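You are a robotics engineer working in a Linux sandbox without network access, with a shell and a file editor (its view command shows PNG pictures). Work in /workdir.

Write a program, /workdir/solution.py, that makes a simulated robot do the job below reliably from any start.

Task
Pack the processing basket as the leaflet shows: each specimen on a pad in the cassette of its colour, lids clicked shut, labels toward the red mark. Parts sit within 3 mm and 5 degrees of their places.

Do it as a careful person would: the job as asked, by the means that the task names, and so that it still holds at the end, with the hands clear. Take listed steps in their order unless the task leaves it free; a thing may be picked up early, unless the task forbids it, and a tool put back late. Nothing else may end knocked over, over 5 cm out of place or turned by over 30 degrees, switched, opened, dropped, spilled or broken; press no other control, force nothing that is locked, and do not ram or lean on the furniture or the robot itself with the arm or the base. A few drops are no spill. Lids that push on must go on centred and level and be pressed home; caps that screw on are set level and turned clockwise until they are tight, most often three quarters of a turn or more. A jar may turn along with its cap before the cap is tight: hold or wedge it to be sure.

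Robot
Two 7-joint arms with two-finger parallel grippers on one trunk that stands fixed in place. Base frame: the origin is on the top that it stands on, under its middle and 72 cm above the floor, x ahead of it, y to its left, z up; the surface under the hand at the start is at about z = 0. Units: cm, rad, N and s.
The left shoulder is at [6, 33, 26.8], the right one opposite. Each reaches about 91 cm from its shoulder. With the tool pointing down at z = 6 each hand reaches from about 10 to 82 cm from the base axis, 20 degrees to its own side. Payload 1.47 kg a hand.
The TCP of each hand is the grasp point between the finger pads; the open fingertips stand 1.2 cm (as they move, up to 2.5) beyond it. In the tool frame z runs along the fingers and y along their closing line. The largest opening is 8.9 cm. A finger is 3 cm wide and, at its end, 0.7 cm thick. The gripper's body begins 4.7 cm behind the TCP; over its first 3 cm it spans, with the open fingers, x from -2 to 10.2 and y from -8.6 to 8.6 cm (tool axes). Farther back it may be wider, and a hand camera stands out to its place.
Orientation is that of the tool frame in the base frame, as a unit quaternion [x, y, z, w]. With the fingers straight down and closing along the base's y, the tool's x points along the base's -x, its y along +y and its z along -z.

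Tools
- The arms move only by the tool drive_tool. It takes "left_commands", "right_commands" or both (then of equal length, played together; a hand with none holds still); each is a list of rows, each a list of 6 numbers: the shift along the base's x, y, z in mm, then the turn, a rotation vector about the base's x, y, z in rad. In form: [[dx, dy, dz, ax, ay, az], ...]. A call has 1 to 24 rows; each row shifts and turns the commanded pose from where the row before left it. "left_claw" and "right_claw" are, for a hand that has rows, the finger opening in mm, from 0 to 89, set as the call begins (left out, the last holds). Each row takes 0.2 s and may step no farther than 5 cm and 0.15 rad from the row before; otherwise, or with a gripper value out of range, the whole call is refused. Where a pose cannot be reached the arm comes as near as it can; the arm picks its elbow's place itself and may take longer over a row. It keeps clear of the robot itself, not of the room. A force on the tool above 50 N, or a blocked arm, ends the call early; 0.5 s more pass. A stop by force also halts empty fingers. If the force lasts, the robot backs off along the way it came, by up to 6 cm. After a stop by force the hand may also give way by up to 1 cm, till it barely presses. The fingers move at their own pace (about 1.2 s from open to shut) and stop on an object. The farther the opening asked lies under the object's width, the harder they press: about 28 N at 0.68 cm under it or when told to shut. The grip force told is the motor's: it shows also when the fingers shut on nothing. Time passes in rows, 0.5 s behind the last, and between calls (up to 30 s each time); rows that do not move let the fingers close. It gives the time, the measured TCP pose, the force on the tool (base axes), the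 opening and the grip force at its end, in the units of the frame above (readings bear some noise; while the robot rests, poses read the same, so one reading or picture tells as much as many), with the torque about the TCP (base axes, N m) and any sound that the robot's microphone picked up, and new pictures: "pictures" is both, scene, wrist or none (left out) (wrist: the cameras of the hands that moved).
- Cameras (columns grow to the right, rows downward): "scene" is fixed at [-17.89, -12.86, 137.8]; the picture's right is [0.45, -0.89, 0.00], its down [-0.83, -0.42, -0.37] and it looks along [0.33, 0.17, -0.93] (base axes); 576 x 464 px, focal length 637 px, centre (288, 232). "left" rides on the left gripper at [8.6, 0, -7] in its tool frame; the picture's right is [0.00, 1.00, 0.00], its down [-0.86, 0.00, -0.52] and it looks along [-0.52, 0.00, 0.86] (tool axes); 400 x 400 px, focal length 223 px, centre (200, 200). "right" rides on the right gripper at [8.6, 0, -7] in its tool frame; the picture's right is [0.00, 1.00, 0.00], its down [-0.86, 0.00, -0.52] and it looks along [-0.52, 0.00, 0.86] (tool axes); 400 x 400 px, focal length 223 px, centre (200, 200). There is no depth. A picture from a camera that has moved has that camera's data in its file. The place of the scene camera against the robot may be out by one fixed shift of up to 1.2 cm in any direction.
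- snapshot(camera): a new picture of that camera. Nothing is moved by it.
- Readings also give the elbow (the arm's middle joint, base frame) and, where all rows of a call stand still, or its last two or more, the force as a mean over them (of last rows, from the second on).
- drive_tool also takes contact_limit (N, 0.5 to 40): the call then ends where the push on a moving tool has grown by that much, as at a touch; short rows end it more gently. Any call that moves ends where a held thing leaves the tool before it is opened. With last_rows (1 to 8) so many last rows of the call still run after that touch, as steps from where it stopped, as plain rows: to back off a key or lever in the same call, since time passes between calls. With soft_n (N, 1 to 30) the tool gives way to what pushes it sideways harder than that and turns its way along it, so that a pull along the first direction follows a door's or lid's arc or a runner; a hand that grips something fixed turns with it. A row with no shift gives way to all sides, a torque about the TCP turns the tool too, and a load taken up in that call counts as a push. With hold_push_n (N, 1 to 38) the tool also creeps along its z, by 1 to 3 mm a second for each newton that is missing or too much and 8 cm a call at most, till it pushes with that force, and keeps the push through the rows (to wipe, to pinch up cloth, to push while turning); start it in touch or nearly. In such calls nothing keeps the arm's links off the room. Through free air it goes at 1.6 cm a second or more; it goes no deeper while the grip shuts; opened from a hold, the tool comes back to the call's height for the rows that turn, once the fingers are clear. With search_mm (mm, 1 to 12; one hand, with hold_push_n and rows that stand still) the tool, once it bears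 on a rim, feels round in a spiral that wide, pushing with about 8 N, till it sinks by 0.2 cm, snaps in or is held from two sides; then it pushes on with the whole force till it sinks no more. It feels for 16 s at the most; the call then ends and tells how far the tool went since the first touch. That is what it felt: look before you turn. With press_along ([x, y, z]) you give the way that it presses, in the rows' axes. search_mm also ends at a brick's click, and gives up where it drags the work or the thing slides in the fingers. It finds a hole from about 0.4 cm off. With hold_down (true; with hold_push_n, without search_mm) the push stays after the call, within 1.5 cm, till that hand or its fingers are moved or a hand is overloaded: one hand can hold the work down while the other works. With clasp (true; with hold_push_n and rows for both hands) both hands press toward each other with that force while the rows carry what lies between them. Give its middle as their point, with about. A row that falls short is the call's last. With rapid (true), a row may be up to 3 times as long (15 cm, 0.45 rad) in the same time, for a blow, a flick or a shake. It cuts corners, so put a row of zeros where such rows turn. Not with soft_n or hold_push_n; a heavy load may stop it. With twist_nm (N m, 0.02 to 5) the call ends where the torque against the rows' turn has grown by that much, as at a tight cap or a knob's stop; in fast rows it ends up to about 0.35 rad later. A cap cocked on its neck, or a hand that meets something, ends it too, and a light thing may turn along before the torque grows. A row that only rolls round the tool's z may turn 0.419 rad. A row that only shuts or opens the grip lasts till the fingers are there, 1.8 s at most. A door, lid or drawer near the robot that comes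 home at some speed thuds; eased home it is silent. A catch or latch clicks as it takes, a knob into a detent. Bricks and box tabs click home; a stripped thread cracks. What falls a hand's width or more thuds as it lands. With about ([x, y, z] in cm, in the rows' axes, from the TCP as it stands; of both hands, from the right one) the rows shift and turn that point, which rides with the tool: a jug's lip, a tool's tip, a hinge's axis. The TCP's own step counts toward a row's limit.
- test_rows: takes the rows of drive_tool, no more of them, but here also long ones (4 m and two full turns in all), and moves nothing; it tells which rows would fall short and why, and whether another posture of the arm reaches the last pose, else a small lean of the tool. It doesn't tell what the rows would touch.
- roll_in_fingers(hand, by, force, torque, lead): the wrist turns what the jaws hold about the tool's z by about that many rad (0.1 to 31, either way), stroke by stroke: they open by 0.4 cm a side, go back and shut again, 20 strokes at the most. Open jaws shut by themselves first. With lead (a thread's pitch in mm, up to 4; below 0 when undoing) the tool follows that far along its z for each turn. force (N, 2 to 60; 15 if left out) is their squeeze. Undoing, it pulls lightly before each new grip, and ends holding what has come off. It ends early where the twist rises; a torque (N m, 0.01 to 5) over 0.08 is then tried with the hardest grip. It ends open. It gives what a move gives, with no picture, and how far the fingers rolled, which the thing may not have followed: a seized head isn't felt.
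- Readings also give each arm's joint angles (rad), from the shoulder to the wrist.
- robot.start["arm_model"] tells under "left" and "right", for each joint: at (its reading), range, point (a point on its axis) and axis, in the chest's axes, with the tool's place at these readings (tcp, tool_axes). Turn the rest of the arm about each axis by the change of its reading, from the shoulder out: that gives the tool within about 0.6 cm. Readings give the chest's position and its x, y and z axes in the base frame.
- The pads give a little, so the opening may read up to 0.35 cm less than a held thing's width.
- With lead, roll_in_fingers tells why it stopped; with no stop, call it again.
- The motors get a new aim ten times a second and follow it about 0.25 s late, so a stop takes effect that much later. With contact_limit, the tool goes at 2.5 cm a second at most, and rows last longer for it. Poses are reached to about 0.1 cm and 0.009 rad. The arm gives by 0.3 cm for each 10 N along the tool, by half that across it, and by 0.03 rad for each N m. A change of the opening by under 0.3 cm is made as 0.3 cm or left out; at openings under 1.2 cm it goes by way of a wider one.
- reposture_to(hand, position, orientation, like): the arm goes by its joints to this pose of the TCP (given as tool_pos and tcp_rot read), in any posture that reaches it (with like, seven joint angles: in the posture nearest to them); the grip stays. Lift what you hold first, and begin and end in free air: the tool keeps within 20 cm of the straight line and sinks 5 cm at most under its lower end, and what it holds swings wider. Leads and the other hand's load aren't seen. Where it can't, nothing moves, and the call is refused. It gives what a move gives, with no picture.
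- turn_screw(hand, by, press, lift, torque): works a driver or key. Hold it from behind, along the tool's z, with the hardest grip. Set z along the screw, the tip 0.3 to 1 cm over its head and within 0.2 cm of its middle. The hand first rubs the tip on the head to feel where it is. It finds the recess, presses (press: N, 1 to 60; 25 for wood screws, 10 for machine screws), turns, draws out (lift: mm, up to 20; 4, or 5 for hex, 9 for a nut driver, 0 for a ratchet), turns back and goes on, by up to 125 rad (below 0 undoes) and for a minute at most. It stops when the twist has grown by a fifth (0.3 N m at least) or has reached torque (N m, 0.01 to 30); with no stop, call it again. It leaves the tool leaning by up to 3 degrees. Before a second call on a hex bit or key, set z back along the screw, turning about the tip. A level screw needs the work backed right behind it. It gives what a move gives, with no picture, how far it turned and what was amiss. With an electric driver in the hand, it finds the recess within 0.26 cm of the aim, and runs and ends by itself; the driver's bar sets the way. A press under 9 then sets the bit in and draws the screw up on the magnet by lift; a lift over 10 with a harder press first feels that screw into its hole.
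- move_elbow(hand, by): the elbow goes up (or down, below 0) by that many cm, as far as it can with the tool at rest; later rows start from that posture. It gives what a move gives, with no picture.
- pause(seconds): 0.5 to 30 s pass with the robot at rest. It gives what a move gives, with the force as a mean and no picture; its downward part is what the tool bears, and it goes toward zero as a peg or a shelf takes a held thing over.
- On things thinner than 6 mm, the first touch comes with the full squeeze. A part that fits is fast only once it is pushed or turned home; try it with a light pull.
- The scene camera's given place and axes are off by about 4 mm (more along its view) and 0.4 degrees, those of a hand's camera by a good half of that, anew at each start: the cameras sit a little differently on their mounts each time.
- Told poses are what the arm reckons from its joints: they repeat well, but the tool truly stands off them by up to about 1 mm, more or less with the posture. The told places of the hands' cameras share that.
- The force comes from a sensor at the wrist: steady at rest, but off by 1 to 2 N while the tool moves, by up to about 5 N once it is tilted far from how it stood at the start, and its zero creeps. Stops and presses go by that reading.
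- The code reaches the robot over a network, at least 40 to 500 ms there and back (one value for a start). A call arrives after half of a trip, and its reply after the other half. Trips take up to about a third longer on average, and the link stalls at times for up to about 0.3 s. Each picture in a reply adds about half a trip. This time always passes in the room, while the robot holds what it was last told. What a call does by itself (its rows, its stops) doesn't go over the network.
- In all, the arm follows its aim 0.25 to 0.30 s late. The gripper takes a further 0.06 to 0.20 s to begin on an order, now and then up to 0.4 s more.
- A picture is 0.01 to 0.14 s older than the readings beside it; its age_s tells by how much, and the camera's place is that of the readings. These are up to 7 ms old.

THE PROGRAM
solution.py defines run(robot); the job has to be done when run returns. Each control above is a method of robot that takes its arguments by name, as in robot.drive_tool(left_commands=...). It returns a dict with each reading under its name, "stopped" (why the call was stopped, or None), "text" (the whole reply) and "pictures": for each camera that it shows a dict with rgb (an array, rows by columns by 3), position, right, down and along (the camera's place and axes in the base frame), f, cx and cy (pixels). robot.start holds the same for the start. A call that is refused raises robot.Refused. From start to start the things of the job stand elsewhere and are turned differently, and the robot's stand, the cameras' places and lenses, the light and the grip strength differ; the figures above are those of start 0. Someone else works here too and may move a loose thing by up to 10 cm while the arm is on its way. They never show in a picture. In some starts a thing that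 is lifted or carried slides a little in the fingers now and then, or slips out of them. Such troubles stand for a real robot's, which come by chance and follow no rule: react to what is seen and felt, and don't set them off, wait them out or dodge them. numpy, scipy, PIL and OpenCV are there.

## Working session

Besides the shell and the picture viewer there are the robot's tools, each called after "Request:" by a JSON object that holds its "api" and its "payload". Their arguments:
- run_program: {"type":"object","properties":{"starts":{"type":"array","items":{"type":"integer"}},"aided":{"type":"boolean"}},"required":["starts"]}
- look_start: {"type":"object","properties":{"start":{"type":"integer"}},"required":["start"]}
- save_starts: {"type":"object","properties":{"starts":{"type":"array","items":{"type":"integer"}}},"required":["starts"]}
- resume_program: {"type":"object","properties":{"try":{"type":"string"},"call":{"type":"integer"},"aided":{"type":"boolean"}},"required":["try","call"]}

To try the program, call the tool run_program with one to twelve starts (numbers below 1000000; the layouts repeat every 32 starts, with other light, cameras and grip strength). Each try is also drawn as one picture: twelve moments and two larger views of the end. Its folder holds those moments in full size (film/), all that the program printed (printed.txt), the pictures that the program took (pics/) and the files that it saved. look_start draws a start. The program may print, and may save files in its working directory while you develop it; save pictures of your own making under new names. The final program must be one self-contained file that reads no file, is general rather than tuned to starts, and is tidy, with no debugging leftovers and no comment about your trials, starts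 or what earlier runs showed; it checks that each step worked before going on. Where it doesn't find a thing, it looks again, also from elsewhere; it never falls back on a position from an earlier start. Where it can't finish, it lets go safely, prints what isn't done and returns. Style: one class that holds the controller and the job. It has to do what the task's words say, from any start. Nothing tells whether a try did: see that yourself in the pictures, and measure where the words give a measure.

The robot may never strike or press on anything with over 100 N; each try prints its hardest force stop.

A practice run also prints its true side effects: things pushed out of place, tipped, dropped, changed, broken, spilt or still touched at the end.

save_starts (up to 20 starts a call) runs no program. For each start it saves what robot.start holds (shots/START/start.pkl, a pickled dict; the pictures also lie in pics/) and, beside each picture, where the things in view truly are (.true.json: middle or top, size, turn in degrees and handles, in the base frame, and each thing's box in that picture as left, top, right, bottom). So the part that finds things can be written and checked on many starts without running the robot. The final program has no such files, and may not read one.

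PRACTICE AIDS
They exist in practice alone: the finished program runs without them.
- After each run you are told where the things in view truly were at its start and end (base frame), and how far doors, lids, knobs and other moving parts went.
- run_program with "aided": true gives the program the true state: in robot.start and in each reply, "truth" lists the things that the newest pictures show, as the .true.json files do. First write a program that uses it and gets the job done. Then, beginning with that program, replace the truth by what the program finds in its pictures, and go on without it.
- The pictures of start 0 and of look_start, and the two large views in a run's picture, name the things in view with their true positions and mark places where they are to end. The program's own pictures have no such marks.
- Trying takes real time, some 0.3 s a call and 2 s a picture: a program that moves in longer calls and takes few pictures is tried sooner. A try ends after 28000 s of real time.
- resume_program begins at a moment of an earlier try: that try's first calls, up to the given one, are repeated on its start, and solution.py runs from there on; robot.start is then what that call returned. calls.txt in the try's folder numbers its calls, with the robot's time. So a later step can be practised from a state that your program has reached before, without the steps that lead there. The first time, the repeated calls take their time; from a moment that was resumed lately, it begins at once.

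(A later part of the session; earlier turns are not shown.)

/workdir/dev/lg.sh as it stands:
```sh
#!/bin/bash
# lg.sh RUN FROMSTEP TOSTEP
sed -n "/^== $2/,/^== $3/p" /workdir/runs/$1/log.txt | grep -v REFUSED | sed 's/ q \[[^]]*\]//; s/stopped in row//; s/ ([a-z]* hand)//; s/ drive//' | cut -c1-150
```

Request:
{"api": "resume_program", "payload": {"try": "034_start148", "call": 101, "aided": true}}

```text
start 148: the program ran to its end; ended at 205 s after 22 calls; force stops 0; side effects: none; picture: runs/036_start148/film.png
truly, at the start (base frame, cm): processing basket middle [31.5, 5.2, 3.9], turned -143.0 degrees; upper tier middle [46.0, 30.2, 1.7], turned -90.0 degrees; large cassette middle [35.7, 44.7, 1.3], turned -90.0 degrees; biopsy pad middle [24.4, -15.8, 1.3], turned -90.0 degrees; inked specimen middle [32.1, -31.8, 1.3], turned -90.0 degrees; large cassette middle [25.3, 25.3, 1.3], turned -90.0 degrees; biopsy pad middle [24.4, -23.8, 1.3], turned -90.0 degrees; inked specimen middle [32.2, -15.8, 1.3], turned -90.0 degrees; large cassette middle [25.4, 44.3, 1.3], turned -90.0 degrees; biopsy pad middle [24.3, -31.8, 1.3], turned -90.0 degrees; inked specimen middle [32.1, -39.8, 1.3], turned -90.0 degrees; large cassette middle [26.3, 33.6, 1.3], turned 1.0 degrees; biopsy pad middle [24.3, -39.8, 1.3], turned -90.0 degrees; inked specimen middle [32.2, -23.8, 1.3], turned -90.0 degrees; basket cover middle [35.7, 30.2, 1.8], turned -90.0 degrees; cassette lid middle [40.5, -15.9, 1.4], turned -90.0 degrees
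truly, at the end (base frame, cm): processing basket middle [31.5, 5.2, 3.9], turned -143.0 degrees; upper tier middle [46.0, 30.2, 1.7], turned -90.0 degrees; large cassette middle [34.8, 7.7, 2.7], turned -143.0 degrees; biopsy pad middle [35.2, 7.1, 2.3], turned -143.0 degrees; inked specimen middle [32.1, -31.8, 1.3], turned -90.0 degrees; large cassette middle [28.3, 2.7, 2.7], turned -143.0 degrees; biopsy pad middle [24.4, -23.8, 1.3], turned -90.0 degrees; inked specimen middle [32.2, -15.8, 1.3], turned -90.0 degrees; large cassette middle [25.4, 44.3, 1.3], turned -90.0 degrees; biopsy pad middle [24.3, -31.8, 1.3], turned -90.0 degrees; inked specimen middle [32.1, -39.8, 1.3], turned -90.0 degrees; large cassette middle [26.3, 33.6, 1.3], turned 1.0 degrees; biopsy pad middle [24.3, -39.8, 1.3], turned -90.0 degrees; inked specimen middle [32.2, -23.8, 1.3], turned -90.0 degrees; basket cover middle [35.7, 30.2, 1.8], turned -90.0 degrees; cassette lid middle [40.5, -15.9, 1.4], turned -90.0 degrees
Stopped, as enough. Not packed: teal pad, yellow specimen, green specimen, lid, lid, tier, blue cassette, orange cassette, teal pad, teal pad, blue specimen, orange specimen, lid, lid, cover
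worst true: [('3:pad', [0.0, 0.06, 0.03, 0.0, 0.0])]
[0. 0.] calls 22 refused 0 views 4 real 74
```

```bash
cd /workdir; dev/lg.sh 036_start148 3:pad 4:pad | grep -v "basket True" | head -30
```

```text
== 3:pad teal #0 t=165.5 real=0
*   v1 examine 3:pad [35.18 7.17 7.57 y-0.0 t0.0] -> [34.59 6.73 2.91 y-141.8 t21.8]  err [-0.05 -0.02  0.09] yaw -0.8 tilt 20 15s
  v2 seat 3:pad True [0.69 0.05 0.77 y1.1 t22.1] err [-0.04 -0.02  0.04] yaw -0.8 tilt 20 (44/44)
*   slide #10 3:pad [0.69 0.05 0.77 y1.1 t22.1] [ 0.58 -0.    0.73  2.   20.  ]
  #11 left t 180.2 [38.97, 9.11, 19.48] F [0.3, -0.3, 0.0] w 0.0 21.0   
  #15 left t 192.6 [33.09, 5.5, 6.22] F [0.0, -0.1, 1.4] w 0.0 20.5   8: TOUCH 
  #16 left t 193.9 [33.09, 5.5, 6.22] F [-0.3, 0.3, 1.4] w 0.0 20.9   3: TOUCH 
  #17 left t 197.1 [33.62, 5.94, 5.85] F [-0.7, 0.4, 4.0] w 0.0 20.8   
  v3 seat 3:pad True [0.04 0.01 0.07 y0.2 t0.1] err [-0.12  0.05  0.06] yaw 0.3 tilt 0 (44/44)
  TRUE 3:pad [0.   0.06 0.03 0.   0.  ]
* [0. 0.] calls 22 refused 0 views 4 real 74
```

```bash
cd /workdir; grep -B6 "slide #608" runs/029_start60/log.txt | cut -c1-150; python3 dev/mkresume.py 034_start158 90 1 27.84 10.77 9.54
```

```text
* SETBACK #595 v109 12:pad the pad left the fingers
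  v110 both [25.36 2.35 2.20 y-84.3 t0.3] err [ 0.06 -0.85  0.1 ] yaw 6.7 tilt 180 (0/0)
  v110 both [23.28 -4.21 2.22 y-91.2 t0.3] err [-1.82  0.69  0.12] yaw -0.2 tilt 0 (0/0)
*   v110 examine 12:pad [22.46 1.59 11.55 y-110.6 t0.6] -> [24.15 3.28 5.41 y-92.0 t19.7]  err [ 0.11 -0.03 -0.1 ] yaw -0.0 tilt 18 26s
  v111 basket True [24.66 -0.85 0.06 y-91.2 t0.1] err [ 0.16 -0.05  0.01] yaw -0.2 tilt 0 (106/106)
  v111 seat 12:pad True [-0.02 -1.30 0.79 y-1.2 t19.6] err [ 0.04 -0.02 -0.1 ] yaw -0.1 tilt 18 (44/44)
*   slide #608 12:pad [-0.02 -1.30 0.79 y-1.2 t19.6] [ 0.01 -1.12  0.93 -1.   18.  ]
call 474
```

Request:
{"api": "resume_program", "payload": {"try": "034_start158", "call": 467, "aided": true}}

```text
start 158: the program ran to its end; ended at 713 s after 26 calls; force stops 0; side effects: none; picture: runs/037_start158/film.png
truly, at the start (base frame, cm): processing basket middle [25.4, 7.3, 3.9], turned -115.0 degrees; upper tier middle [44.8, 30.6, 1.7], turned -92.0 degrees; large cassette middle [34.9, 45.5, 1.3], turned -92.0 degrees; biopsy pad middle [23.2, -10.2, 1.3], turned -91.0 degrees; inked specimen middle [30.7, -26.4, 1.3], turned -91.0 degrees; large cassette middle [23.9, 26.4, 1.3], turned -92.0 degrees; biopsy pad middle [23.0, -18.2, 1.3], turned -91.0 degrees; inked specimen middle [31.0, -10.4, 1.3], turned -91.0 degrees; large cassette middle [24.6, 45.3, 1.3], turned -92.0 degrees; biopsy pad middle [22.9, -26.2, 1.3], turned -91.0 degrees; inked specimen middle [30.5, -34.4, 1.3], turned -91.0 degrees; large cassette middle [24.3, 35.9, 1.3], turned -92.0 degrees; biopsy pad middle [22.7, -34.2, 1.3], turned -91.0 degrees; inked specimen middle [30.8, -18.4, 1.3], turned -91.0 degrees; basket cover middle [34.5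, 31.0, 1.8], turned -92.0 degrees; cassette lid middle [39.3, -10.6, 1.4], turned -91.0 degrees
truly, at the end (base frame, cm): processing basket middle [25.4, 7.3, 3.9], turned -115.0 degrees; upper tier middle [25.5, 7.3, 5.2], turned -115.0 degrees; biopsy pad middle [23.0, -18.2, 1.3], turned -91.0 degrees; large cassette middle [27.2, 11.1, 5.2], turned -114.0 degrees; inked specimen middle [30.5, -34.4, 1.3], turned -91.0 degrees; large cassette middle [23.8, 3.6, 5.2], turned -115.0 degrees; biopsy pad middle [27.8, 10.8, 4.8], turned 65.0 degrees; inked specimen middle [30.8, -18.4, 1.3], turned -91.0 degrees; basket cover middle [34.5, 31.0, 1.8], turned -92.0 degrees; cassette lid middle [39.0, -26.6, 1.4], turned -91.0 degrees; cassette lid middle [38.8, -34.6, 1.4], turned -91.0 degrees; cassette tray middle [34.5, 35.5, 0.5], turned -92.0 degrees; specimen tray middle [31.2, -22.4, 0.6], turned -91.0 degrees; towel middle [16.4, -65.6, 0.1], its own corners [[-3.7, -49.4, 0.1], [-4.6, -79.5, 0.2], [35.7, -81.2, 0.1], [36.5, -51.1, 0.1]], 100% lying open
Stopped, as enough. Not packed: teal pad, blue specimen, orange specimen, lid, lid, cover
worst true: [('12:pad', [-0.09, 0.05, 0.03, 0.0, 0.0])]
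[0. 0.] calls 26 refused 0 views 4 real 88
```

```bash
cd /workdir; dev/lg.sh 037_start158 12:pad 13:pad | grep -v "basket True" | head -30
```

```text
== 12:pad teal #0 t=674.1 real=0
  v1 both [28.69 10.29 2.14 y-121.8 t0.1] err [ 0.99 -0.51  0.04] yaw -6.8 tilt 0 (0/0)
*   v1 examine 12:pad [27.84 10.77 9.54 y-0.0 t0.0] -> [27.58 10.06 5.46 y-113.5 t21.4]  err [0.11 0.02 0.04] yaw 0.5 tilt 21 31s
  v2 seat 12:pad True [0.79 0.00 0.82 y0.4 t21.8] err [ 0.07 -0.03  0.04] yaw 0.3 tilt 21 (44/44)
*   slide #14 12:pad [0.79 0.00 0.82 y0.4 t21.8] [ 0.67  0.07  0.83  1.   21.  ]
  #15 left t 695.3 [31.92, 12.44, 19.51] F [-0.7, -0.7, -0.1] w 0.0 15.3   
  #19 left t 701.4 [26.69, 8.24, 8.84] F [-1.0, -0.7, 0.8] w 0.0 15.1   9: TOUCH 
  #20 left t 702.6 [26.66, 8.26, 8.84] F [-1.0, -0.2, 0.6] w 0.0 15.9   3: TOUCH 
  #21 left t 705.8 [26.93, 8.98, 8.41] F [-2.6, 0.7, 5.1] w 0.0 15.6   
  v3 seat 12:pad True [-0.05 -0.06 -0.03 y-0.9 t0.0] err [ 0.03 -0.02  0.04] yaw 0.0 tilt 0 (30/30)
  TRUE 12:pad [-0.09  0.05  0.03  0.    0.  ]
* [0. 0.] calls 26 refused 0 views 4 real 88
```

```bash
cd /workdir; python3 dev/mkresume.py 029_start60 109 1 22.46 1.59 11.55
```

```text
call 602
```

Request:
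{"api": "resume_program", "payload": {"try": "029_start60", "call": 595, "aided": true}}

```text
start 60: the program ran to its end; ended at 1105 s after 104 calls; force stops 0; side effects: none; picture: runs/038_start60/film.png
truly, at the start (base frame, cm): processing basket middle [24.5, -0.8, 3.9], turned -91.0 degrees; upper tier middle [43.8, 26.0, 1.7], turned -90.0 degrees; large cassette middle [33.3, 40.4, 1.3], turned -90.0 degrees; biopsy pad middle [21.7, -16.9, 1.3], turned -91.0 degrees; inked specimen middle [29.2, -33.0, 1.3], turned -91.0 degrees; large cassette middle [23.1, 20.9, 1.3], turned -90.0 degrees; biopsy pad middle [21.6, -24.9, 1.3], turned -91.0 degrees; inked specimen middle [29.5, -17.0, 1.3], turned -91.0 degrees; large cassette middle [23.0, 39.9, 1.3], turned -90.0 degrees; biopsy pad middle [21.4, -32.9, 1.3], turned -91.0 degrees; inked specimen middle [29.1, -41.0, 1.3], turned -91.0 degrees; large cassette middle [23.0, 30.4, 1.3], turned -90.0 degrees; inked specimen middle [29.4, -25.0, 1.3], turned -91.0 degrees; basket cover middle [33.5, 25.9, 1.8], turned -90.0 degrees; cassette lid middle [37.8, -17.2, 1.4], turned -91.0 degrees; cassette lid middle [37.7, -25.2, 1.4], turned -91.0 degrees
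truly, at the end (base frame, cm): processing basket middle [24.5, -0.8, 3.9], turned -91.0 degrees; upper tier middle [24.6, -0.8, 5.2], turned -91.0 degrees; large cassette middle [24.7, 3.3, 5.2], turned -91.0 degrees; biopsy pad middle [25.3, 3.3, 4.8], turned -91.0 degrees; inked specimen middle [29.1, -41.0, 1.3], turned -91.0 degrees; large cassette middle [34.3, -2.1, 0.9], turned 106.0 degrees; biopsy pad middle [21.3, -40.9, 1.3], turned -91.0 degrees; inked specimen middle [29.4, -25.0, 1.3], turned -91.0 degrees; basket cover middle [33.5, 25.9, 1.8], turned -90.0 degrees; cassette lid middle [37.7, -25.2, 1.4], turned -91.0 degrees; cassette lid middle [37.5, -33.2, 1.4], turned -91.0 degrees; cassette tray middle [33.3, 30.4, 0.5], turned -90.0 degrees; specimen tray middle [29.8, -29.0, 0.6], turned -91.0 degrees; towel middle [15.1, -72.3, 0.1], its own corners [[-5.1, -56.1, 0.1], [-5.8, -86.2, 0.2], [34.4, -87.8, 0.1], [35.2, -57.7, 0.1]], 100% lying open
Stopped, as enough. Not packed: teal pad, blue specimen, orange specimen, lid, lid, cover
['12:pad left the fingers']
worst true: [('12:pad', [-0.01, 0.08, 0.03, 0.0, 0.0])]
[0. 0.] calls 104 refused 0 views 17 real 398
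```

```bash
cd /workdir; dev/lg.sh 038_start60 12:pad 13:pad | grep -v "basket True" | head -30
```

```text
== 12:pad teal #0 t=941.1 real=0
*   v1 examine 12:pad [22.46 1.59 11.55 y-0.0 t0.0] -> [22.94 3.22 6.19 y-117.8 t12.6]  err [-0.02  0.04 -0.02] yaw -0.8 tilt 11 35s
  #12 left t 965.0 [35.25, 2.86, 24.04] F [0.1, 0.1, -0.5] w 8.88 0.1   
*   v2 spots 12:pad left 8 ['[37.88 10.20 0.00 y-91.1 t0.0]'] 8s
  #14 left t 966.8 [35.25, 2.86, 24.04] F [0.0, 0.1, -0.5] w 6.4 0.1   
*   hover #16 12:pad left (1, 0) cost 5.2 [24.38 3.44 15.50 y62.2 t7.3] [ 0.9 -0.2  0.1  2.5  0.1  1.  -1.1] 16s
  v4 both [22.97 3.19 6.21 y-117.6 t12.1] err [0.01 0.01 0.01] yaw -0.6 tilt 11 (84/88)
  #23 left t 977.7 [23.6, 3.9, 8.61] F [0.1, 0.3, 0.4] w 5.4 16.3   
  #29 left t 988.9 [37.85, 10.76, 2.6] F [-0.1, 0.1, 0.8] w 5.4 16.1   7: TOUCH 
  #30 left t 990.0 [37.85, 10.69, 2.6] F [0.7, -0.1, 0.5] w 5.4 15.7   2: TOUCH 
  #31 left t 991.0 [37.83, 10.69, 2.59] F [0.6, 0.1, -0.2] w 6.08 0.1   
*   set aside #32 12:pad [37.84 10.21 0.07 y-91.1 t0.2] 
  #34 left t 996.0 [37.73, 8.41, 13.96] F [0.2, 0.1, 0.0] w 5.4 0.0   
  hover #36 12:pad left (0, 0) cost 0.0 [37.81 10.22 13.01 y-1.1 t0.2] [ 0.6 -0.1  0.   2.5 -0.   0.8 -2.5] 12s
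  v5 inspect 12:pad True [37.83 10.20 0.00 y-91.3 t0.0] err [-0.07  0.   -0.  ] yaw -0.3 tilt 0 (44/44)
  v6 both [37.85 10.19 -0.01 y-91.4 t2.1] err [-0.04 -0.01 -0.01] yaw -0.4 tilt 0 (88/88)
  #42 left t 1008.3 [37.8, 10.2, 2.46] F [0.5, 0.3, -0.1] w 4.39 16.5   
  #45 repos left t 1015.4 [23.37, 3.86, 13.79] F [0.4, 0.3, -0.6] w 3.52 0.1  stopped: the held thing left the tool 
* SETBACK #46 v7 12:pad the pad left the fingers
*   v8 examine 12:pad [23.32 3.88 11.33 y57.8 t0.4] -> [21.96 3.75 6.30 y-147.2 t13.9]  err [0.01 0.04 0.1 ] yaw -1.2 tilt 13 13s
  #53 right t 1034.1 [35.27, -2.87, 24.03] F [0.2, -0.5, -0.4] w 8.88 0.2   
*   v9 spots 12:pad right 5 ['[44.21 -3.30 0.00 y-91.1 t0.0]'] 18s
  #55 right t 1035.9 [35.27, -2.87, 24.03] F [0.1, -0.6, -0.3] w 5.36 0.0   
*   hover #57 12:pad right (0, 1) cost 4.6 [22.82 5.42 15.97 y-55.5 t9.9] [ 1.   0.   0.2  2.2  0.1  1.1 -1.1] 26s
  v11 both [22.03 3.69 6.17 y-147.3 t13.1] err [ 0.08 -0.02 -0.04] yaw -1.3 tilt 13 (87/88)
  #63 right t 1045.9 [21.96, 4.56, 8.89] F [0.3, -0.7, -0.3] w 4.39 16.3   
  #70 right t 1058.7 [43.08, -3.31, 2.67] F [0.6, 0.0, 0.5] w 4.39 16.8   7: TOUCH 
  #71 right t 1059.8 [43.07, -3.31, 2.67] F [0.2, -0.5, 0.5] w 4.39 16.1   2: TOUCH 
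  #72 right t 1061.1 [43.07, -3.31, 2.66] F [0.2, -0.6, -0.1] w 5.12 0.1   
*   set aside #73 12:pad [44.25 -3.31 0.06 y-91.1 t0.2] 
```

```bash
cd /workdir; cp dev/main.py dev/main_v13.py; cat dev/main.py dev/debug.py > solution.py; python3 dev/lint.py
```

```text
never called __init__
unknown attrs set()
unused top []
long lines [] lines 1537
```

Request:
{"api": "run_program", "payload": {"starts": [129,121,160,162,163,164,165,166,167,168,169,172], "aided": true}}

```text
start 129: the program ran to its end; ended at 1550 s after 959 calls; force stops 0; side effects: none; picture: runs/039_start129/film.png
truly, at the start (base frame, cm): processing basket middle [23.9, 2.1, 3.9], turned -30.0 degrees; upper tier middle [43.6, 28.7, 1.7], turned -84.0 degrees; large cassette middle [31.6, 42.0, 1.3], turned -84.0 degrees; biopsy pad middle [26.7, -15.4, 1.3], turned -84.0 degrees; inked specimen middle [36.3, -30.5, 1.3], turned -84.0 degrees; large cassette middle [23.6, 21.5, 1.3], turned -84.0 degrees; biopsy pad middle [27.6, -23.4, 1.3], turned -84.0 degrees; inked specimen middle [34.5, -14.6, 1.3], turned -84.0 degrees; large cassette middle [21.5, 40.3, 1.3], turned -84.0 degrees; biopsy pad middle [28.5, -31.3, 1.3], turned -84.0 degrees; inked specimen middle [37.2, -38.4, 1.3], turned -84.0 degrees; large cassette middle [22.5, 30.9, 1.3], turned -84.0 degrees; biopsy pad middle [29.4, -39.3, 1.3], turned -84.0 degrees; inked specimen middle [35.4, -22.5, 1.3], turned -84.0 degrees; basket cover middle [33.4, 27.6, 1.8], turned -84.0 degrees; cassette lid middle [42.7, -13.6, 1.4], turned -84.0 degrees
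truly, at the end (base frame, cm): processing basket middle [17.2, 4.1, 3.9], turned -29.0 degrees; upper tier middle [17.2, 4.1, 5.2], turned -28.0 degrees; basket cover middle [17.2, 4.0, 7.9], turned -28.0 degrees; cassette tray middle [32.8, 32.0, 0.5], turned -84.0 degrees; specimen tray middle [36.3, -26.4, 0.6], turned -84.0 degrees; towel middle [27.3, -71.2, 0.1], its own corners [[5.2, -57.8, 0.1], [8.3, -87.7, 0.2], [48.5, -84.1, 0.1], [45.4, -54.1, 0.1]], 100% lying open
The basket is packed.
['6:specimen left the fingers', '7:lid left the fingers']
worst true: [('7:lid', [0.18, 0.03, 0.1, 0.0, 0.0]), ('4:pad', [0.16, 0.11, 0.03, 0.0, 0.0])]
[-0.02  0.  ] calls 959 refused 0 views 144 real 3178

start 121: the program ran to its end; ended at 1184 s after 706 calls; force stops 0; side effects: none; picture: runs/039_start121/film.png
truly, at the start (base frame, cm): processing basket middle [50.2, 21.3, 3.9], turned -113.0 degrees; upper tier middle [77.4, 3.7, 1.7], turned -167.0 degrees; large cassette middle [89.1, 17.1, 1.3], turned -167.0 degrees; biopsy pad middle [33.3, 14.2, 1.3], turned -169.0 degrees; inked specimen middle [19.0, 3.5, 1.3], turned -169.0 degrees; large cassette middle [67.8, 22.7, 1.3], turned -167.0 degrees; biopsy pad middle [25.4, 12.7, 1.3], turned -169.0 degrees; inked specimen middle [34.7, 6.5, 1.3], turned -169.0 degrees; large cassette middle [86.3, 27.0, 1.3], turned -167.0 degrees; biopsy pad middle [17.5, 11.2, 1.3], turned -169.0 degrees; inked specimen middle [11.1, 2.1, 1.3], turned -169.0 degrees; large cassette middle [77.0, 24.8, 1.3], turned -167.0 degrees; biopsy pad middle [9.7, 9.7, 1.3], turned -169.0 degrees; inked specimen middle [26.8, 5.0, 1.3], turned -169.0 degrees; basket cover middle [75.0, 13.7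, 1.8], turned -167.0 degrees; cassette lid middle [36.2, -1.7, 1.4], turned -169.0 degrees
truly, at the end (base frame, cm): processing basket middle [50.2, 21.3, 3.9], turned -113.0 degrees; upper tier middle [50.3, 21.3, 5.2], turned 67.0 degrees; basket cover middle [50.2, 21.3, 7.9], turned 67.0 degrees; basket leaflet middle [65.9, -18.5, 13.3], turned -170.0 degrees; specimen tray middle [23.0, 3.8, 0.6], turned -169.0 degrees
The basket is packed.
worst true: [('10:cassette', [-0.1, 0.17, 0.05, 0.0, 0.0]), ('12:pad', [-0.06, 0.19, 0.03, 0.0, 0.0])]
[ 0.15 -0.01] calls 706 refused 0 views 124 real 2498

start 160: the program ran to its end; ended at 1193 s after 692 calls; force stops 0; side effects: none; picture: runs/039_start160/film.png
truly, at the start (base frame, cm): processing basket middle [27.5, 13.2, 3.9], turned -102.0 degrees; upper tier middle [43.1, 37.8, 1.7], turned -91.0 degrees; large cassette middle [32.9, 52.4, 1.3], turned -91.0 degrees; biopsy pad middle [20.7, -3.9, 1.3], turned -91.0 degrees; inked specimen middle [28.2, -20.0, 1.3], turned -91.0 degrees; large cassette middle [22.3, 33.1, 1.3], turned -91.0 degrees; biopsy pad middle [20.5, -11.9, 1.3], turned -91.0 degrees; inked specimen middle [28.5, -4.0, 1.3], turned -91.0 degrees; large cassette middle [24.4, 53.0, 1.3], turned -168.0 degrees; biopsy pad middle [20.4, -19.9, 1.3], turned -91.0 degrees; inked specimen middle [28.1, -28.0, 1.3], turned -91.0 degrees; large cassette middle [22.5, 42.6, 1.3], turned -91.0 degrees; biopsy pad middle [20.3, -27.9, 1.3], turned -91.0 degrees; inked specimen middle [28.3, -12.0, 1.3], turned -91.0 degrees; basket cover middle [32.8, 37.9, 1.8], turned -91.0 degrees; cassette lid middle [36.8, -4.1, 1.4], turned -91.0 degrees
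truly, at the end (base frame, cm): processing basket middle [27.5, 13.3, 3.9], turned -102.0 degrees; upper tier middle [27.6, 13.3, 5.2], turned -102.0 degrees; basket cover middle [27.5, 13.3, 7.9], turned -102.0 degrees; cassette tray middle [32.8, 42.4, 0.5], turned -91.0 degrees; towel middle [14.1, -59.3, 0.1], its own corners [[-6.1, -43.1, 0.1], [-6.9, -73.2, 0.2], [33.4, -74.7, 0.1], [34.2, -44.6, 0.1]], 100% lying open; specimen tray middle [28.8, -16.0, 0.6], turned -91.0 degrees
The basket is packed.
['12:pad left the fingers']
worst true: [('5:specimen', [-0.15, 0.08, -0.02, 0.0, 0.0]), ('14:specimen', [0.05, 0.12, 0.08, 0.0, 0.0])]
[-0.02 -0.05] calls 692 refused 0 views 120 real 2477

start 162: the program ran to its end; ended at 1100 s after 665 calls; force stops 0; side effects: none; picture: runs/039_start162/film.png
truly, at the start (base frame, cm): processing basket middle [24.7, 7.0, 3.9], turned -20.0 degrees; upper tier middle [40.1, 32.6, 1.7], turned -86.0 degrees; large cassette middle [28.7, 46.3, 1.3], turned -86.0 degrees; biopsy pad middle [21.7, -11.1, 1.3], turned -85.0 degrees; inked specimen middle [31.0, -26.2, 1.3], turned -85.0 degrees; large cassette middle [19.8, 26.2, 1.3], turned -86.0 degrees; biopsy pad middle [22.4, -19.0, 1.3], turned -85.0 degrees; inked specimen middle [29.5, -10.3, 1.3], turned -85.0 degrees; large cassette middle [18.5, 45.1, 1.3], turned -86.0 degrees; biopsy pad middle [23.2, -27.0, 1.3], turned -85.0 degrees; inked specimen middle [31.7, -34.2, 1.3], turned -85.0 degrees; large cassette middle [19.2, 35.6, 1.3], turned -86.0 degrees; biopsy pad middle [24.0, -34.9, 1.3], turned -85.0 degrees; inked specimen middle [30.2, -18.3, 1.3], turned -85.0 degrees; basket cover middle [29.9, 31.9, 1.8],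 turned -86.0 degrees; cassette lid middle [37.7, -9.5, 1.4], turned -85.0 degrees
truly, at the end (base frame, cm): processing basket middle [24.7, 7.0, 3.9], turned -20.0 degrees; upper tier middle [24.7, 7.1, 5.2], turned 160.0 degrees; basket cover middle [24.7, 7.1, 7.9], turned 160.0 degrees; cassette tray middle [29.4, 36.4, 0.5], turned -86.0 degrees; specimen tray middle [31.1, -22.2, 0.6], turned -85.0 degrees; towel middle [19.7, -66.6, 0.1], its own corners [[-1.8, -52.2, 0.1], [0.0, -82.3, 0.2], [40.3, -80.3, 0.1], [38.4, -50.3, 0.1]], 100% lying open
The basket is packed.
worst true: [('4:pad', [-0.04, 0.19, 0.03, 2.0, 0.0]), ('6:specimen', [-0.04, 0.19, -0.02, 0.0, 0.0])]
[ 0.03 -0.02] calls 665 refused 0 views 114 real 2351

start 163: the program ran to its end; ended at 1070 s after 693 calls; force stops 0; side effects: none; picture: runs/039_start163/film.png
truly, at the start (base frame, cm): processing basket middle [24.8, 14.9, 3.9], turned -141.0 degrees; upper tier middle [38.2, 41.2, 1.7], turned -82.0 degrees; large cassette middle [25.9, 54.0, 1.3], turned -82.0 degrees; biopsy pad middle [24.1, -2.7, 1.3], turned -84.0 degrees; inked specimen middle [33.4, -17.8, 1.3], turned -84.0 degrees; large cassette middle [18.5, 33.3, 1.3], turned -82.0 degrees; biopsy pad middle [24.9, -10.6, 1.3], turned -84.0 degrees; inked specimen middle [31.8, -1.9, 1.3], turned -84.0 degrees; biopsy pad middle [25.7, -18.6, 1.3], turned -84.0 degrees; inked specimen middle [34.3, -25.8, 1.3], turned -84.0 degrees; large cassette middle [17.1, 42.7, 1.3], turned -82.0 degrees; biopsy pad middle [26.5, -26.6, 1.3], turned -84.0 degrees; inked specimen middle [32.6, -9.9, 1.3], turned -84.0 degrees; basket cover middle [28.0, 39.7, 1.8], turned -82.0 degrees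; cassette lid middle [40.1, -1.1, 1.4], turned -84.0 degrees; cassette lid middle [40.9, -9.0, 1.4], turned -84.0 degrees
truly, at the end (base frame, cm): processing basket middle [24.8, 14.9, 3.9], turned -141.0 degrees; upper tier middle [24.9, 14.9, 5.2], turned -141.0 degrees; basket cover middle [24.9, 14.9, 7.9], turned -141.0 degrees; cassette tray middle [27.3, 44.1, 0.5], turned -82.0 degrees; towel middle [26.2, -59.7, 0.1], its own corners [[3.6, -47.0, 0.1], [7.8, -76.9, 0.2], [47.8, -71.8, 0.1], [43.6, -42.0, 0.1]], 100% lying open; basket leaflet middle [60.6, 28.6, 13.3], turned -76.0 degrees; specimen tray middle [33.5, -13.8, 0.6], turned -84.0 degrees
The basket is packed.
['12:pad left the fingers']
worst true: [('16:lid', [0.04, 0.06, 0.2, 0.0, 0.0]), ('6:specimen', [0.17, 0.01, -0.02, -0.0, 0.0])]
[ 0.04 -0.01] calls 692 refused 1 views 125 real 2275

start 164: the program ran to its end; ended at 1023 s after 584 calls; force stops 0; side effects: none; picture: runs/039_start164/film.png
truly, at the start (base frame, cm): processing basket middle [19.1, -3.0, 3.9], turned 71.0 degrees; upper tier middle [44.7, 24.1, 1.7], turned -92.0 degrees; large cassette middle [34.7, 38.8, 1.3], turned -92.0 degrees; biopsy pad middle [21.4, -20.5, 1.3], turned -92.0 degrees; inked specimen middle [28.6, -36.8, 1.3], turned -92.0 degrees; large cassette middle [23.9, 19.6, 1.3], turned -92.0 degrees; biopsy pad middle [21.1, -28.5, 1.3], turned -92.0 degrees; inked specimen middle [29.2, -20.8, 1.3], turned -92.0 degrees; large cassette middle [24.4, 38.6, 1.3], turned -92.0 degrees; biopsy pad middle [20.8, -36.5, 1.3], turned -92.0 degrees; inked specimen middle [28.2, -44.8, 1.3], turned -92.0 degrees; large cassette middle [24.9, 32.0, 1.3], turned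 -91.0 degrees; biopsy pad middle [20.5, -44.5, 1.3], turned -92.0 degrees; inked specimen middle [28.9, -28.8, 1.3], turned -92.0 degrees; basket cover middle [34.5, 24.3, 1.8], turned -92.0 degrees; cassette lid middle [37.5, -21.1, 1.4], turned -92.0 degrees
truly, at the end (base frame, cm): processing basket middle [19.1, -3.0, 3.9], turned 71.0 degrees; upper tier middle [19.1, -3.0, 5.2], turned -108.0 degrees; large cassette middle [17.8, -6.9, 5.2], turned 72.0 degrees; biopsy pad middle [19.7, 1.1, 4.8], turned -107.0 degrees; inked specimen middle [28.4, 6.5, 2.0], turned -108.0 degrees; large cassette middle [20.4, 0.9, 5.2], turned 72.0 degrees; biopsy pad middle [17.2, -6.8, 4.8], turned -108.0 degrees; inked specimen middle [28.9, -28.8, 1.3], turned -92.0 degrees; basket cover middle [34.5, 24.3, 1.8], turned -92.0 degrees; cassette lid middle [37.5, -21.1, 1.4], turned -92.0 degrees; cassette lid middle [37.2, -29.1, 1.4], turned -92.0 degrees; cassette tray middle [34.5, 28.8, 0.5], turned -92.0 degrees; specimen tray middle [29.2, -32.8, 0.6], turned -92.0 degrees
Stopped, as the specimen left the fingers. Not packed: blue specimen, orange specimen, lid, lid, cover
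['2:cassette left the fingers', '8:lid left the fingers', '14:specimen left the fingers', '14:specimen left the fingers']
worst true: [('4:pad', [-0.12, 0.08, 0.03, 1.0, 0.0]), ('12:pad', [-0.11, -0.09, 0.03, 1.0, 0.0])]
[-0.   -0.04] calls 584 refused 0 views 120 real 2094

start 165: the program ran to its end; ended at 1010 s after 667 calls; force stops 0; side effects: none; picture: runs/039_start165/film.png
truly, at the start (base frame, cm): processing basket middle [28.6, 10.7, 3.9], turned -106.0 degrees; upper tier middle [40.5, 35.1, 1.7], turned -88.0 degrees; large cassette middle [29.5, 49.1, 1.3], turned -88.0 degrees; biopsy pad middle [22.4, -7.5, 1.3], turned -86.0 degrees; inked specimen middle [31.2, -23.0, 1.3], turned -86.0 degrees; large cassette middle [20.0, 29.2, 1.3], turned -88.0 degrees; biopsy pad middle [22.9, -15.5, 1.3], turned -86.0 degrees; inked specimen middle [30.1, -7.0, 1.3], turned -86.0 degrees; large cassette middle [19.3, 48.2, 1.3], turned -88.0 degrees; biopsy pad middle [23.4, -23.5, 1.3], turned -86.0 degrees; inked specimen middle [31.7, -31.0, 1.3], turned -86.0 degrees; large cassette middle [19.7, 38.7, 1.3], turned -88.0 degrees; biopsy pad middle [23.9, -31.5, 1.3], turned -86.0 degrees; inked specimen middle [30.7, -15.0, 1.3], turned -86.0 degrees; basket cover middle [30.2, 34.6, 1.8], turned -88.0 degrees; cassette lid middle [38.4, -6.5, 1.4], turned -86.0 degrees
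truly, at the end (base frame, cm): processing basket middle [36.2, 11.9, 3.9], turned -105.0 degrees; upper tier middle [36.2, 11.9, 5.2], turned -105.0 degrees; basket cover middle [36.2, 12.0, 7.9], turned -105.0 degrees; cassette tray middle [29.9, 39.1, 0.5], turned -88.0 degrees; towel middle [20.3, -63.3, 0.1], its own corners [[-1.1, -48.8, 0.1], [0.5, -78.9, 0.2], [40.8, -77.1, 0.1], [39.1, -47.0, 0.1]], 100% lying open; specimen tray middle [31.4, -19.0, 0.6], turned -86.0 degrees
The basket is packed.
worst true: [('14:specimen', [-0.06, 0.2, 0.08, 0.0, 0.0]), ('17:lid', [0.06, 0.05, 0.2, 0.0, 0.0])]
[-0.01 -0.09] calls 667 refused 0 views 116 real 2156

start 166: the program ran to its end; ended at 1037 s after 664 calls; force stops 0; side effects: none; picture: runs/039_start166/film.png
truly, at the start (base frame, cm): processing basket middle [32.3, -2.3, 3.9], turned -156.0 degrees; upper tier middle [47.2, 20.1, 1.7], turned -96.0 degrees; large cassette middle [41.7, 35.5, 1.3], turned 164.0 degrees; biopsy pad middle [21.3, -19.5, 1.3], turned -96.0 degrees; inked specimen middle [27.4, -36.2, 1.3], turned -96.0 degrees; large cassette middle [25.0, 16.4, 1.3], turned 83.0 degrees; biopsy pad middle [20.5, -27.4, 1.3], turned -96.0 degrees; inked specimen middle [29.1, -20.3, 1.3], turned -96.0 degrees; large cassette middle [28.1, 36.1, 1.3], turned -96.0 degrees; inked specimen middle [26.6, -44.2, 1.3], turned -96.0 degrees; large cassette middle [27.1, 26.7, 1.3], turned -96.0 degrees; biopsy pad middle [18.9, -43.4, 1.3], turned -96.0 degrees; inked specimen middle [28.3, -28.2, 1.3], turned -96.0 degrees; basket cover middle [37.0, 21.1, 1.8], turned -96.0 degrees; cassette lid middle [37.3, -21.1, 1.4], turned -96.0 degrees; cassette lid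 middle [36.5, -29.1, 1.4], turned -96.0 degrees
truly, at the end (base frame, cm): processing basket middle [32.3, -2.3, 3.9], turned -156.0 degrees; upper tier middle [32.3, -2.3, 5.2], turned -156.0 degrees; basket cover middle [32.3, -2.3, 7.9], turned -155.0 degrees; specimen tray middle [28.4, -32.3, 0.6], turned -96.0 degrees; cassette tray middle [37.3, 25.6, 0.5], turned -96.0 degrees
The basket is packed.
worst true: [('11:cassette', [0.01, 0.14, 0.05, 0.0, 0.0]), ('9:tier', [0.04, 0.09, -0.1, 0.0, 0.0])]
[-0.03 -0.02] calls 662 refused 2 views 117 real 2204

start 167: the program ran to its end; ended at 1090 s after 699 calls; force stops 0; side effects: none; picture: runs/039_start167/film.png
truly, at the start (base frame, cm): processing basket middle [23.6, 6.6, 3.9], turned -105.0 degrees; upper tier middle [42.6, 33.2, 1.7], turned -90.0 degrees; large cassette middle [32.2, 47.7, 1.3], turned -90.0 degrees; biopsy pad middle [20.9, -11.1, 1.3], turned -90.0 degrees; inked specimen middle [28.8, -27.0, 1.3], turned -90.0 degrees; large cassette middle [21.9, 28.2, 1.3], turned -90.0 degrees; biopsy pad middle [21.0, -19.1, 1.3], turned -90.0 degrees; inked specimen middle [28.7, -11.0, 1.3], turned -90.0 degrees; large cassette middle [21.9, 47.2, 1.3], turned -90.0 degrees; biopsy pad middle [21.0, -27.1, 1.3], turned -90.0 degrees; inked specimen middle [28.9, -35.0, 1.3], turned -90.0 degrees; large cassette middle [21.9, 37.7, 1.3], turned -90.0 degrees; biopsy pad middle [21.1, -35.1, 1.3], turned -90.0 degrees; inked specimen middle [28.8, -19.0, 1.3], turned -90.0 degrees; basket cover middle [32.3, 33.2, 1.8], turned -90.0 degrees; cassette lid middle [37.0, -11.0, 1.4], turned -90.0 degrees
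truly, at the end (base frame, cm): processing basket middle [23.6, 6.6, 3.9], turned -105.0 degrees; upper tier middle [23.7, 6.6, 5.2], turned -105.0 degrees; basket cover middle [23.6, 6.7, 7.9], turned -104.0 degrees; cassette tray middle [32.2, 37.7, 0.5], turned -90.0 degrees; specimen tray middle [29.3, -23.0, 0.6], turned -90.0 degrees; towel middle [15.6, -66.6, 0.1], its own corners [[-5.0, -50.9, 0.1], [-5.1, -81.0, 0.2], [35.2, -81.6, 0.1], [35.3, -51.5, 0.1]], 100% lying open
The basket is packed.
worst true: [('13:pad', [0.13, 0.17, 0.03, 0.0, 0.0]), ('6:specimen', [0.13, 0.17, -0.02, 0.0, 0.0])]
[-0.01 -0.03] calls 697 refused 2 views 122 real 2345

start 168: the program ran to its end; ended at 1231 s after 654 calls; force stops 0; side effects: none; picture: runs/039_start168/film.png
truly, at the start (base frame, cm): processing basket middle [32.6, 2.0, 3.9], turned 142.0 degrees; upper tier middle [44.6, 24.9, 1.7], turned -91.0 degrees; large cassette middle [34.4, 39.5, 1.3], turned -91.0 degrees; biopsy pad middle [23.2, -17.0, 1.3], turned -91.0 degrees; inked specimen middle [30.7, -33.1, 1.3], turned -91.0 degrees; large cassette middle [23.8, 20.1, 1.3], turned -91.0 degrees; biopsy pad middle [23.0, -25.0, 1.3], turned -91.0 degrees; inked specimen middle [31.0, -17.1, 1.3], turned -91.0 degrees; large cassette middle [24.0, 39.1, 1.3], turned -91.0 degrees; biopsy pad middle [22.9, -33.0, 1.3], turned -91.0 degrees; inked specimen middle [30.6, -41.1, 1.3], turned -91.0 degrees; large cassette middle [24.9, 28.6, 1.3], turned -180.0 degrees; biopsy pad middle [22.8, -41.0, 1.3], turned -91.0 degrees; inked specimen middle [30.8, -25.1, 1.3], turned -91.0 degrees; basket cover middle [34.3, 25.0, 1.8], turned -91.0 degrees; cassette lid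 middle [39.3, -17.3, 1.4], turned -91.0 degrees
truly, at the end (base frame, cm): processing basket middle [25.9, 3.4, 3.9], turned 141.0 degrees; upper tier middle [26.0, 3.4, 5.2], turned 141.0 degrees; basket cover middle [25.9, 3.4, 7.9], turned 141.0 degrees; cassette tray middle [34.2, 29.5, 0.5], turned -91.0 degrees; specimen tray middle [31.3, -29.1, 0.6], turned -91.0 degrees; towel middle [16.8, -72.4, 0.1], its own corners [[-3.5, -56.3, 0.1], [-4.2, -86.5, 0.2], [36.1, -87.9, 0.1], [36.8, -57.8, 0.1]], 100% lying open
The basket is packed.
worst true: [('6:specimen', [-0.03, 0.2, -0.02, 0.0, 0.0]), ('2:cassette', [-0.1, 0.15, 0.05, 0.0, 0.0])]
[-0.02  0.05] calls 654 refused 0 views 113 real 2538

start 169: the program ran to its end; ended at 1254 s after 819 calls; force stops 2, the hardest at 50 N; side effects: none; picture: runs/039_start169/film.png
truly, at the start (base frame, cm): processing basket middle [18.8, -5.0, 3.9], turned 75.0 degrees; upper tier middle [47.2, 12.7, 1.7], turned -101.0 degrees; large cassette middle [45.9, 28.2, 1.3], turned -1.0 degrees; inked specimen middle [23.3, -42.1, 1.3], turned -102.0 degrees; large cassette middle [25.9, 11.6, 1.3], turned -101.0 degrees; biopsy pad middle [17.3, -32.7, 1.3], turned -102.0 degrees; inked specimen middle [26.6, -26.5, 1.3], turned -102.0 degrees; large cassette middle [29.4, 30.3, 1.3], turned -101.0 degrees; biopsy pad middle [15.7, -40.5, 1.3], turned -102.0 degrees; inked specimen middle [21.6, -50.0, 1.3], turned -102.0 degrees; large cassette middle [27.7, 20.9, 1.3], turned -101.0 degrees; biopsy pad middle [14.0, -48.4, 1.3], turned -102.0 degrees; inked specimen middle [25.0, -34.3, 1.3], turned -102.0 degrees; basket cover middle [37.1, 14.6, 1.8], turned -101.0 degrees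; cassette lid middle [34.7, -28.2, 1.4], turned -102.0 degrees; cassette lid middle [33.1, -36.0, 1.4], turned -102.0 degrees
truly, at the end (base frame, cm): processing basket middle [18.8, -5.0, 3.9], turned 75.0 degrees; upper tier middle [18.9, -5.0, 5.2], turned 76.0 degrees; basket cover middle [18.9, -5.0, 7.9], turned 76.0 degrees; specimen tray middle [24.6, -38.5, 0.6], turned -102.0 degrees; cassette tray middle [37.8, 19.0, 0.5], turned -101.0 degrees; basket leaflet middle [59.5, -22.3, 13.3], turned -98.0 degrees
The basket is packed.
['3:pad left the fingers']
worst true: [('14:specimen', [0.07, -0.28, 0.08, 0.0, 0.0]), ('16:lid', [0.04, -0.18, 0.2, 1.0, 0.0])]
[-0.    0.04] calls 818 refused 1 views 144 real 2625

start 172: the program ran to its end; ended at 958 s after 623 calls; force stops 0; side effects: none; picture: runs/039_start172/film.png
truly, at the start (base frame, cm): processing basket middle [23.8, -5.5, 3.9], turned 8.0 degrees; upper tier middle [45.3, 16.9, 1.7], turned -91.0 degrees; biopsy pad middle [23.7, -26.9, 1.3], turned -91.0 degrees; inked specimen middle [31.1, -43.0, 1.3], turned -91.0 degrees; large cassette middle [24.5, 12.3, 1.3], turned -91.0 degrees; biopsy pad middle [23.5, -34.8, 1.3], turned -91.0 degrees; inked specimen middle [31.5, -27.0, 1.3], turned -91.0 degrees; large cassette middle [30.3, 33.6, 1.3], turned 86.0 degrees; biopsy pad middle [23.3, -42.8, 1.3], turned -91.0 degrees; inked specimen middle [30.9, -51.0, 1.3], turned -91.0 degrees; large cassette middle [24.7, 21.8, 1.3], turned -91.0 degrees; biopsy pad middle [23.1, -50.8, 1.3], turned -91.0 degrees; inked specimen middle [31.3, -35.0, 1.3], turned -91.0 degrees; basket cover middle [35.0, 17.1, 1.8], turned -91.0 degrees; cassette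 lid middle [39.8, -27.2, 1.4], turned -91.0 degrees; cassette lid middle [39.6, -35.2, 1.4], turned -91.0 degrees
truly, at the end (base frame, cm): processing basket middle [23.8, -5.5, 3.9], turned 8.0 degrees; upper tier middle [23.8, -5.5, 5.2], turned 8.0 degrees; basket cover middle [23.9, -5.6, 7.9], turned 9.0 degrees; specimen tray middle [31.7, -39.0, 0.6], turned -91.0 degrees; cassette tray middle [35.0, 21.6, 0.5], turned -91.0 degrees
The basket is packed.
['1:cassette left the fingers']
worst true: [('6:specimen', [0.24, 0.05, -0.02, -0.0, 0.0]), ('17:lid', [0.04, 0.08, 0.2, 0.0, 0.0])]
[ 0.01 -0.  ] calls 623 refused 0 views 118 real 2031
```

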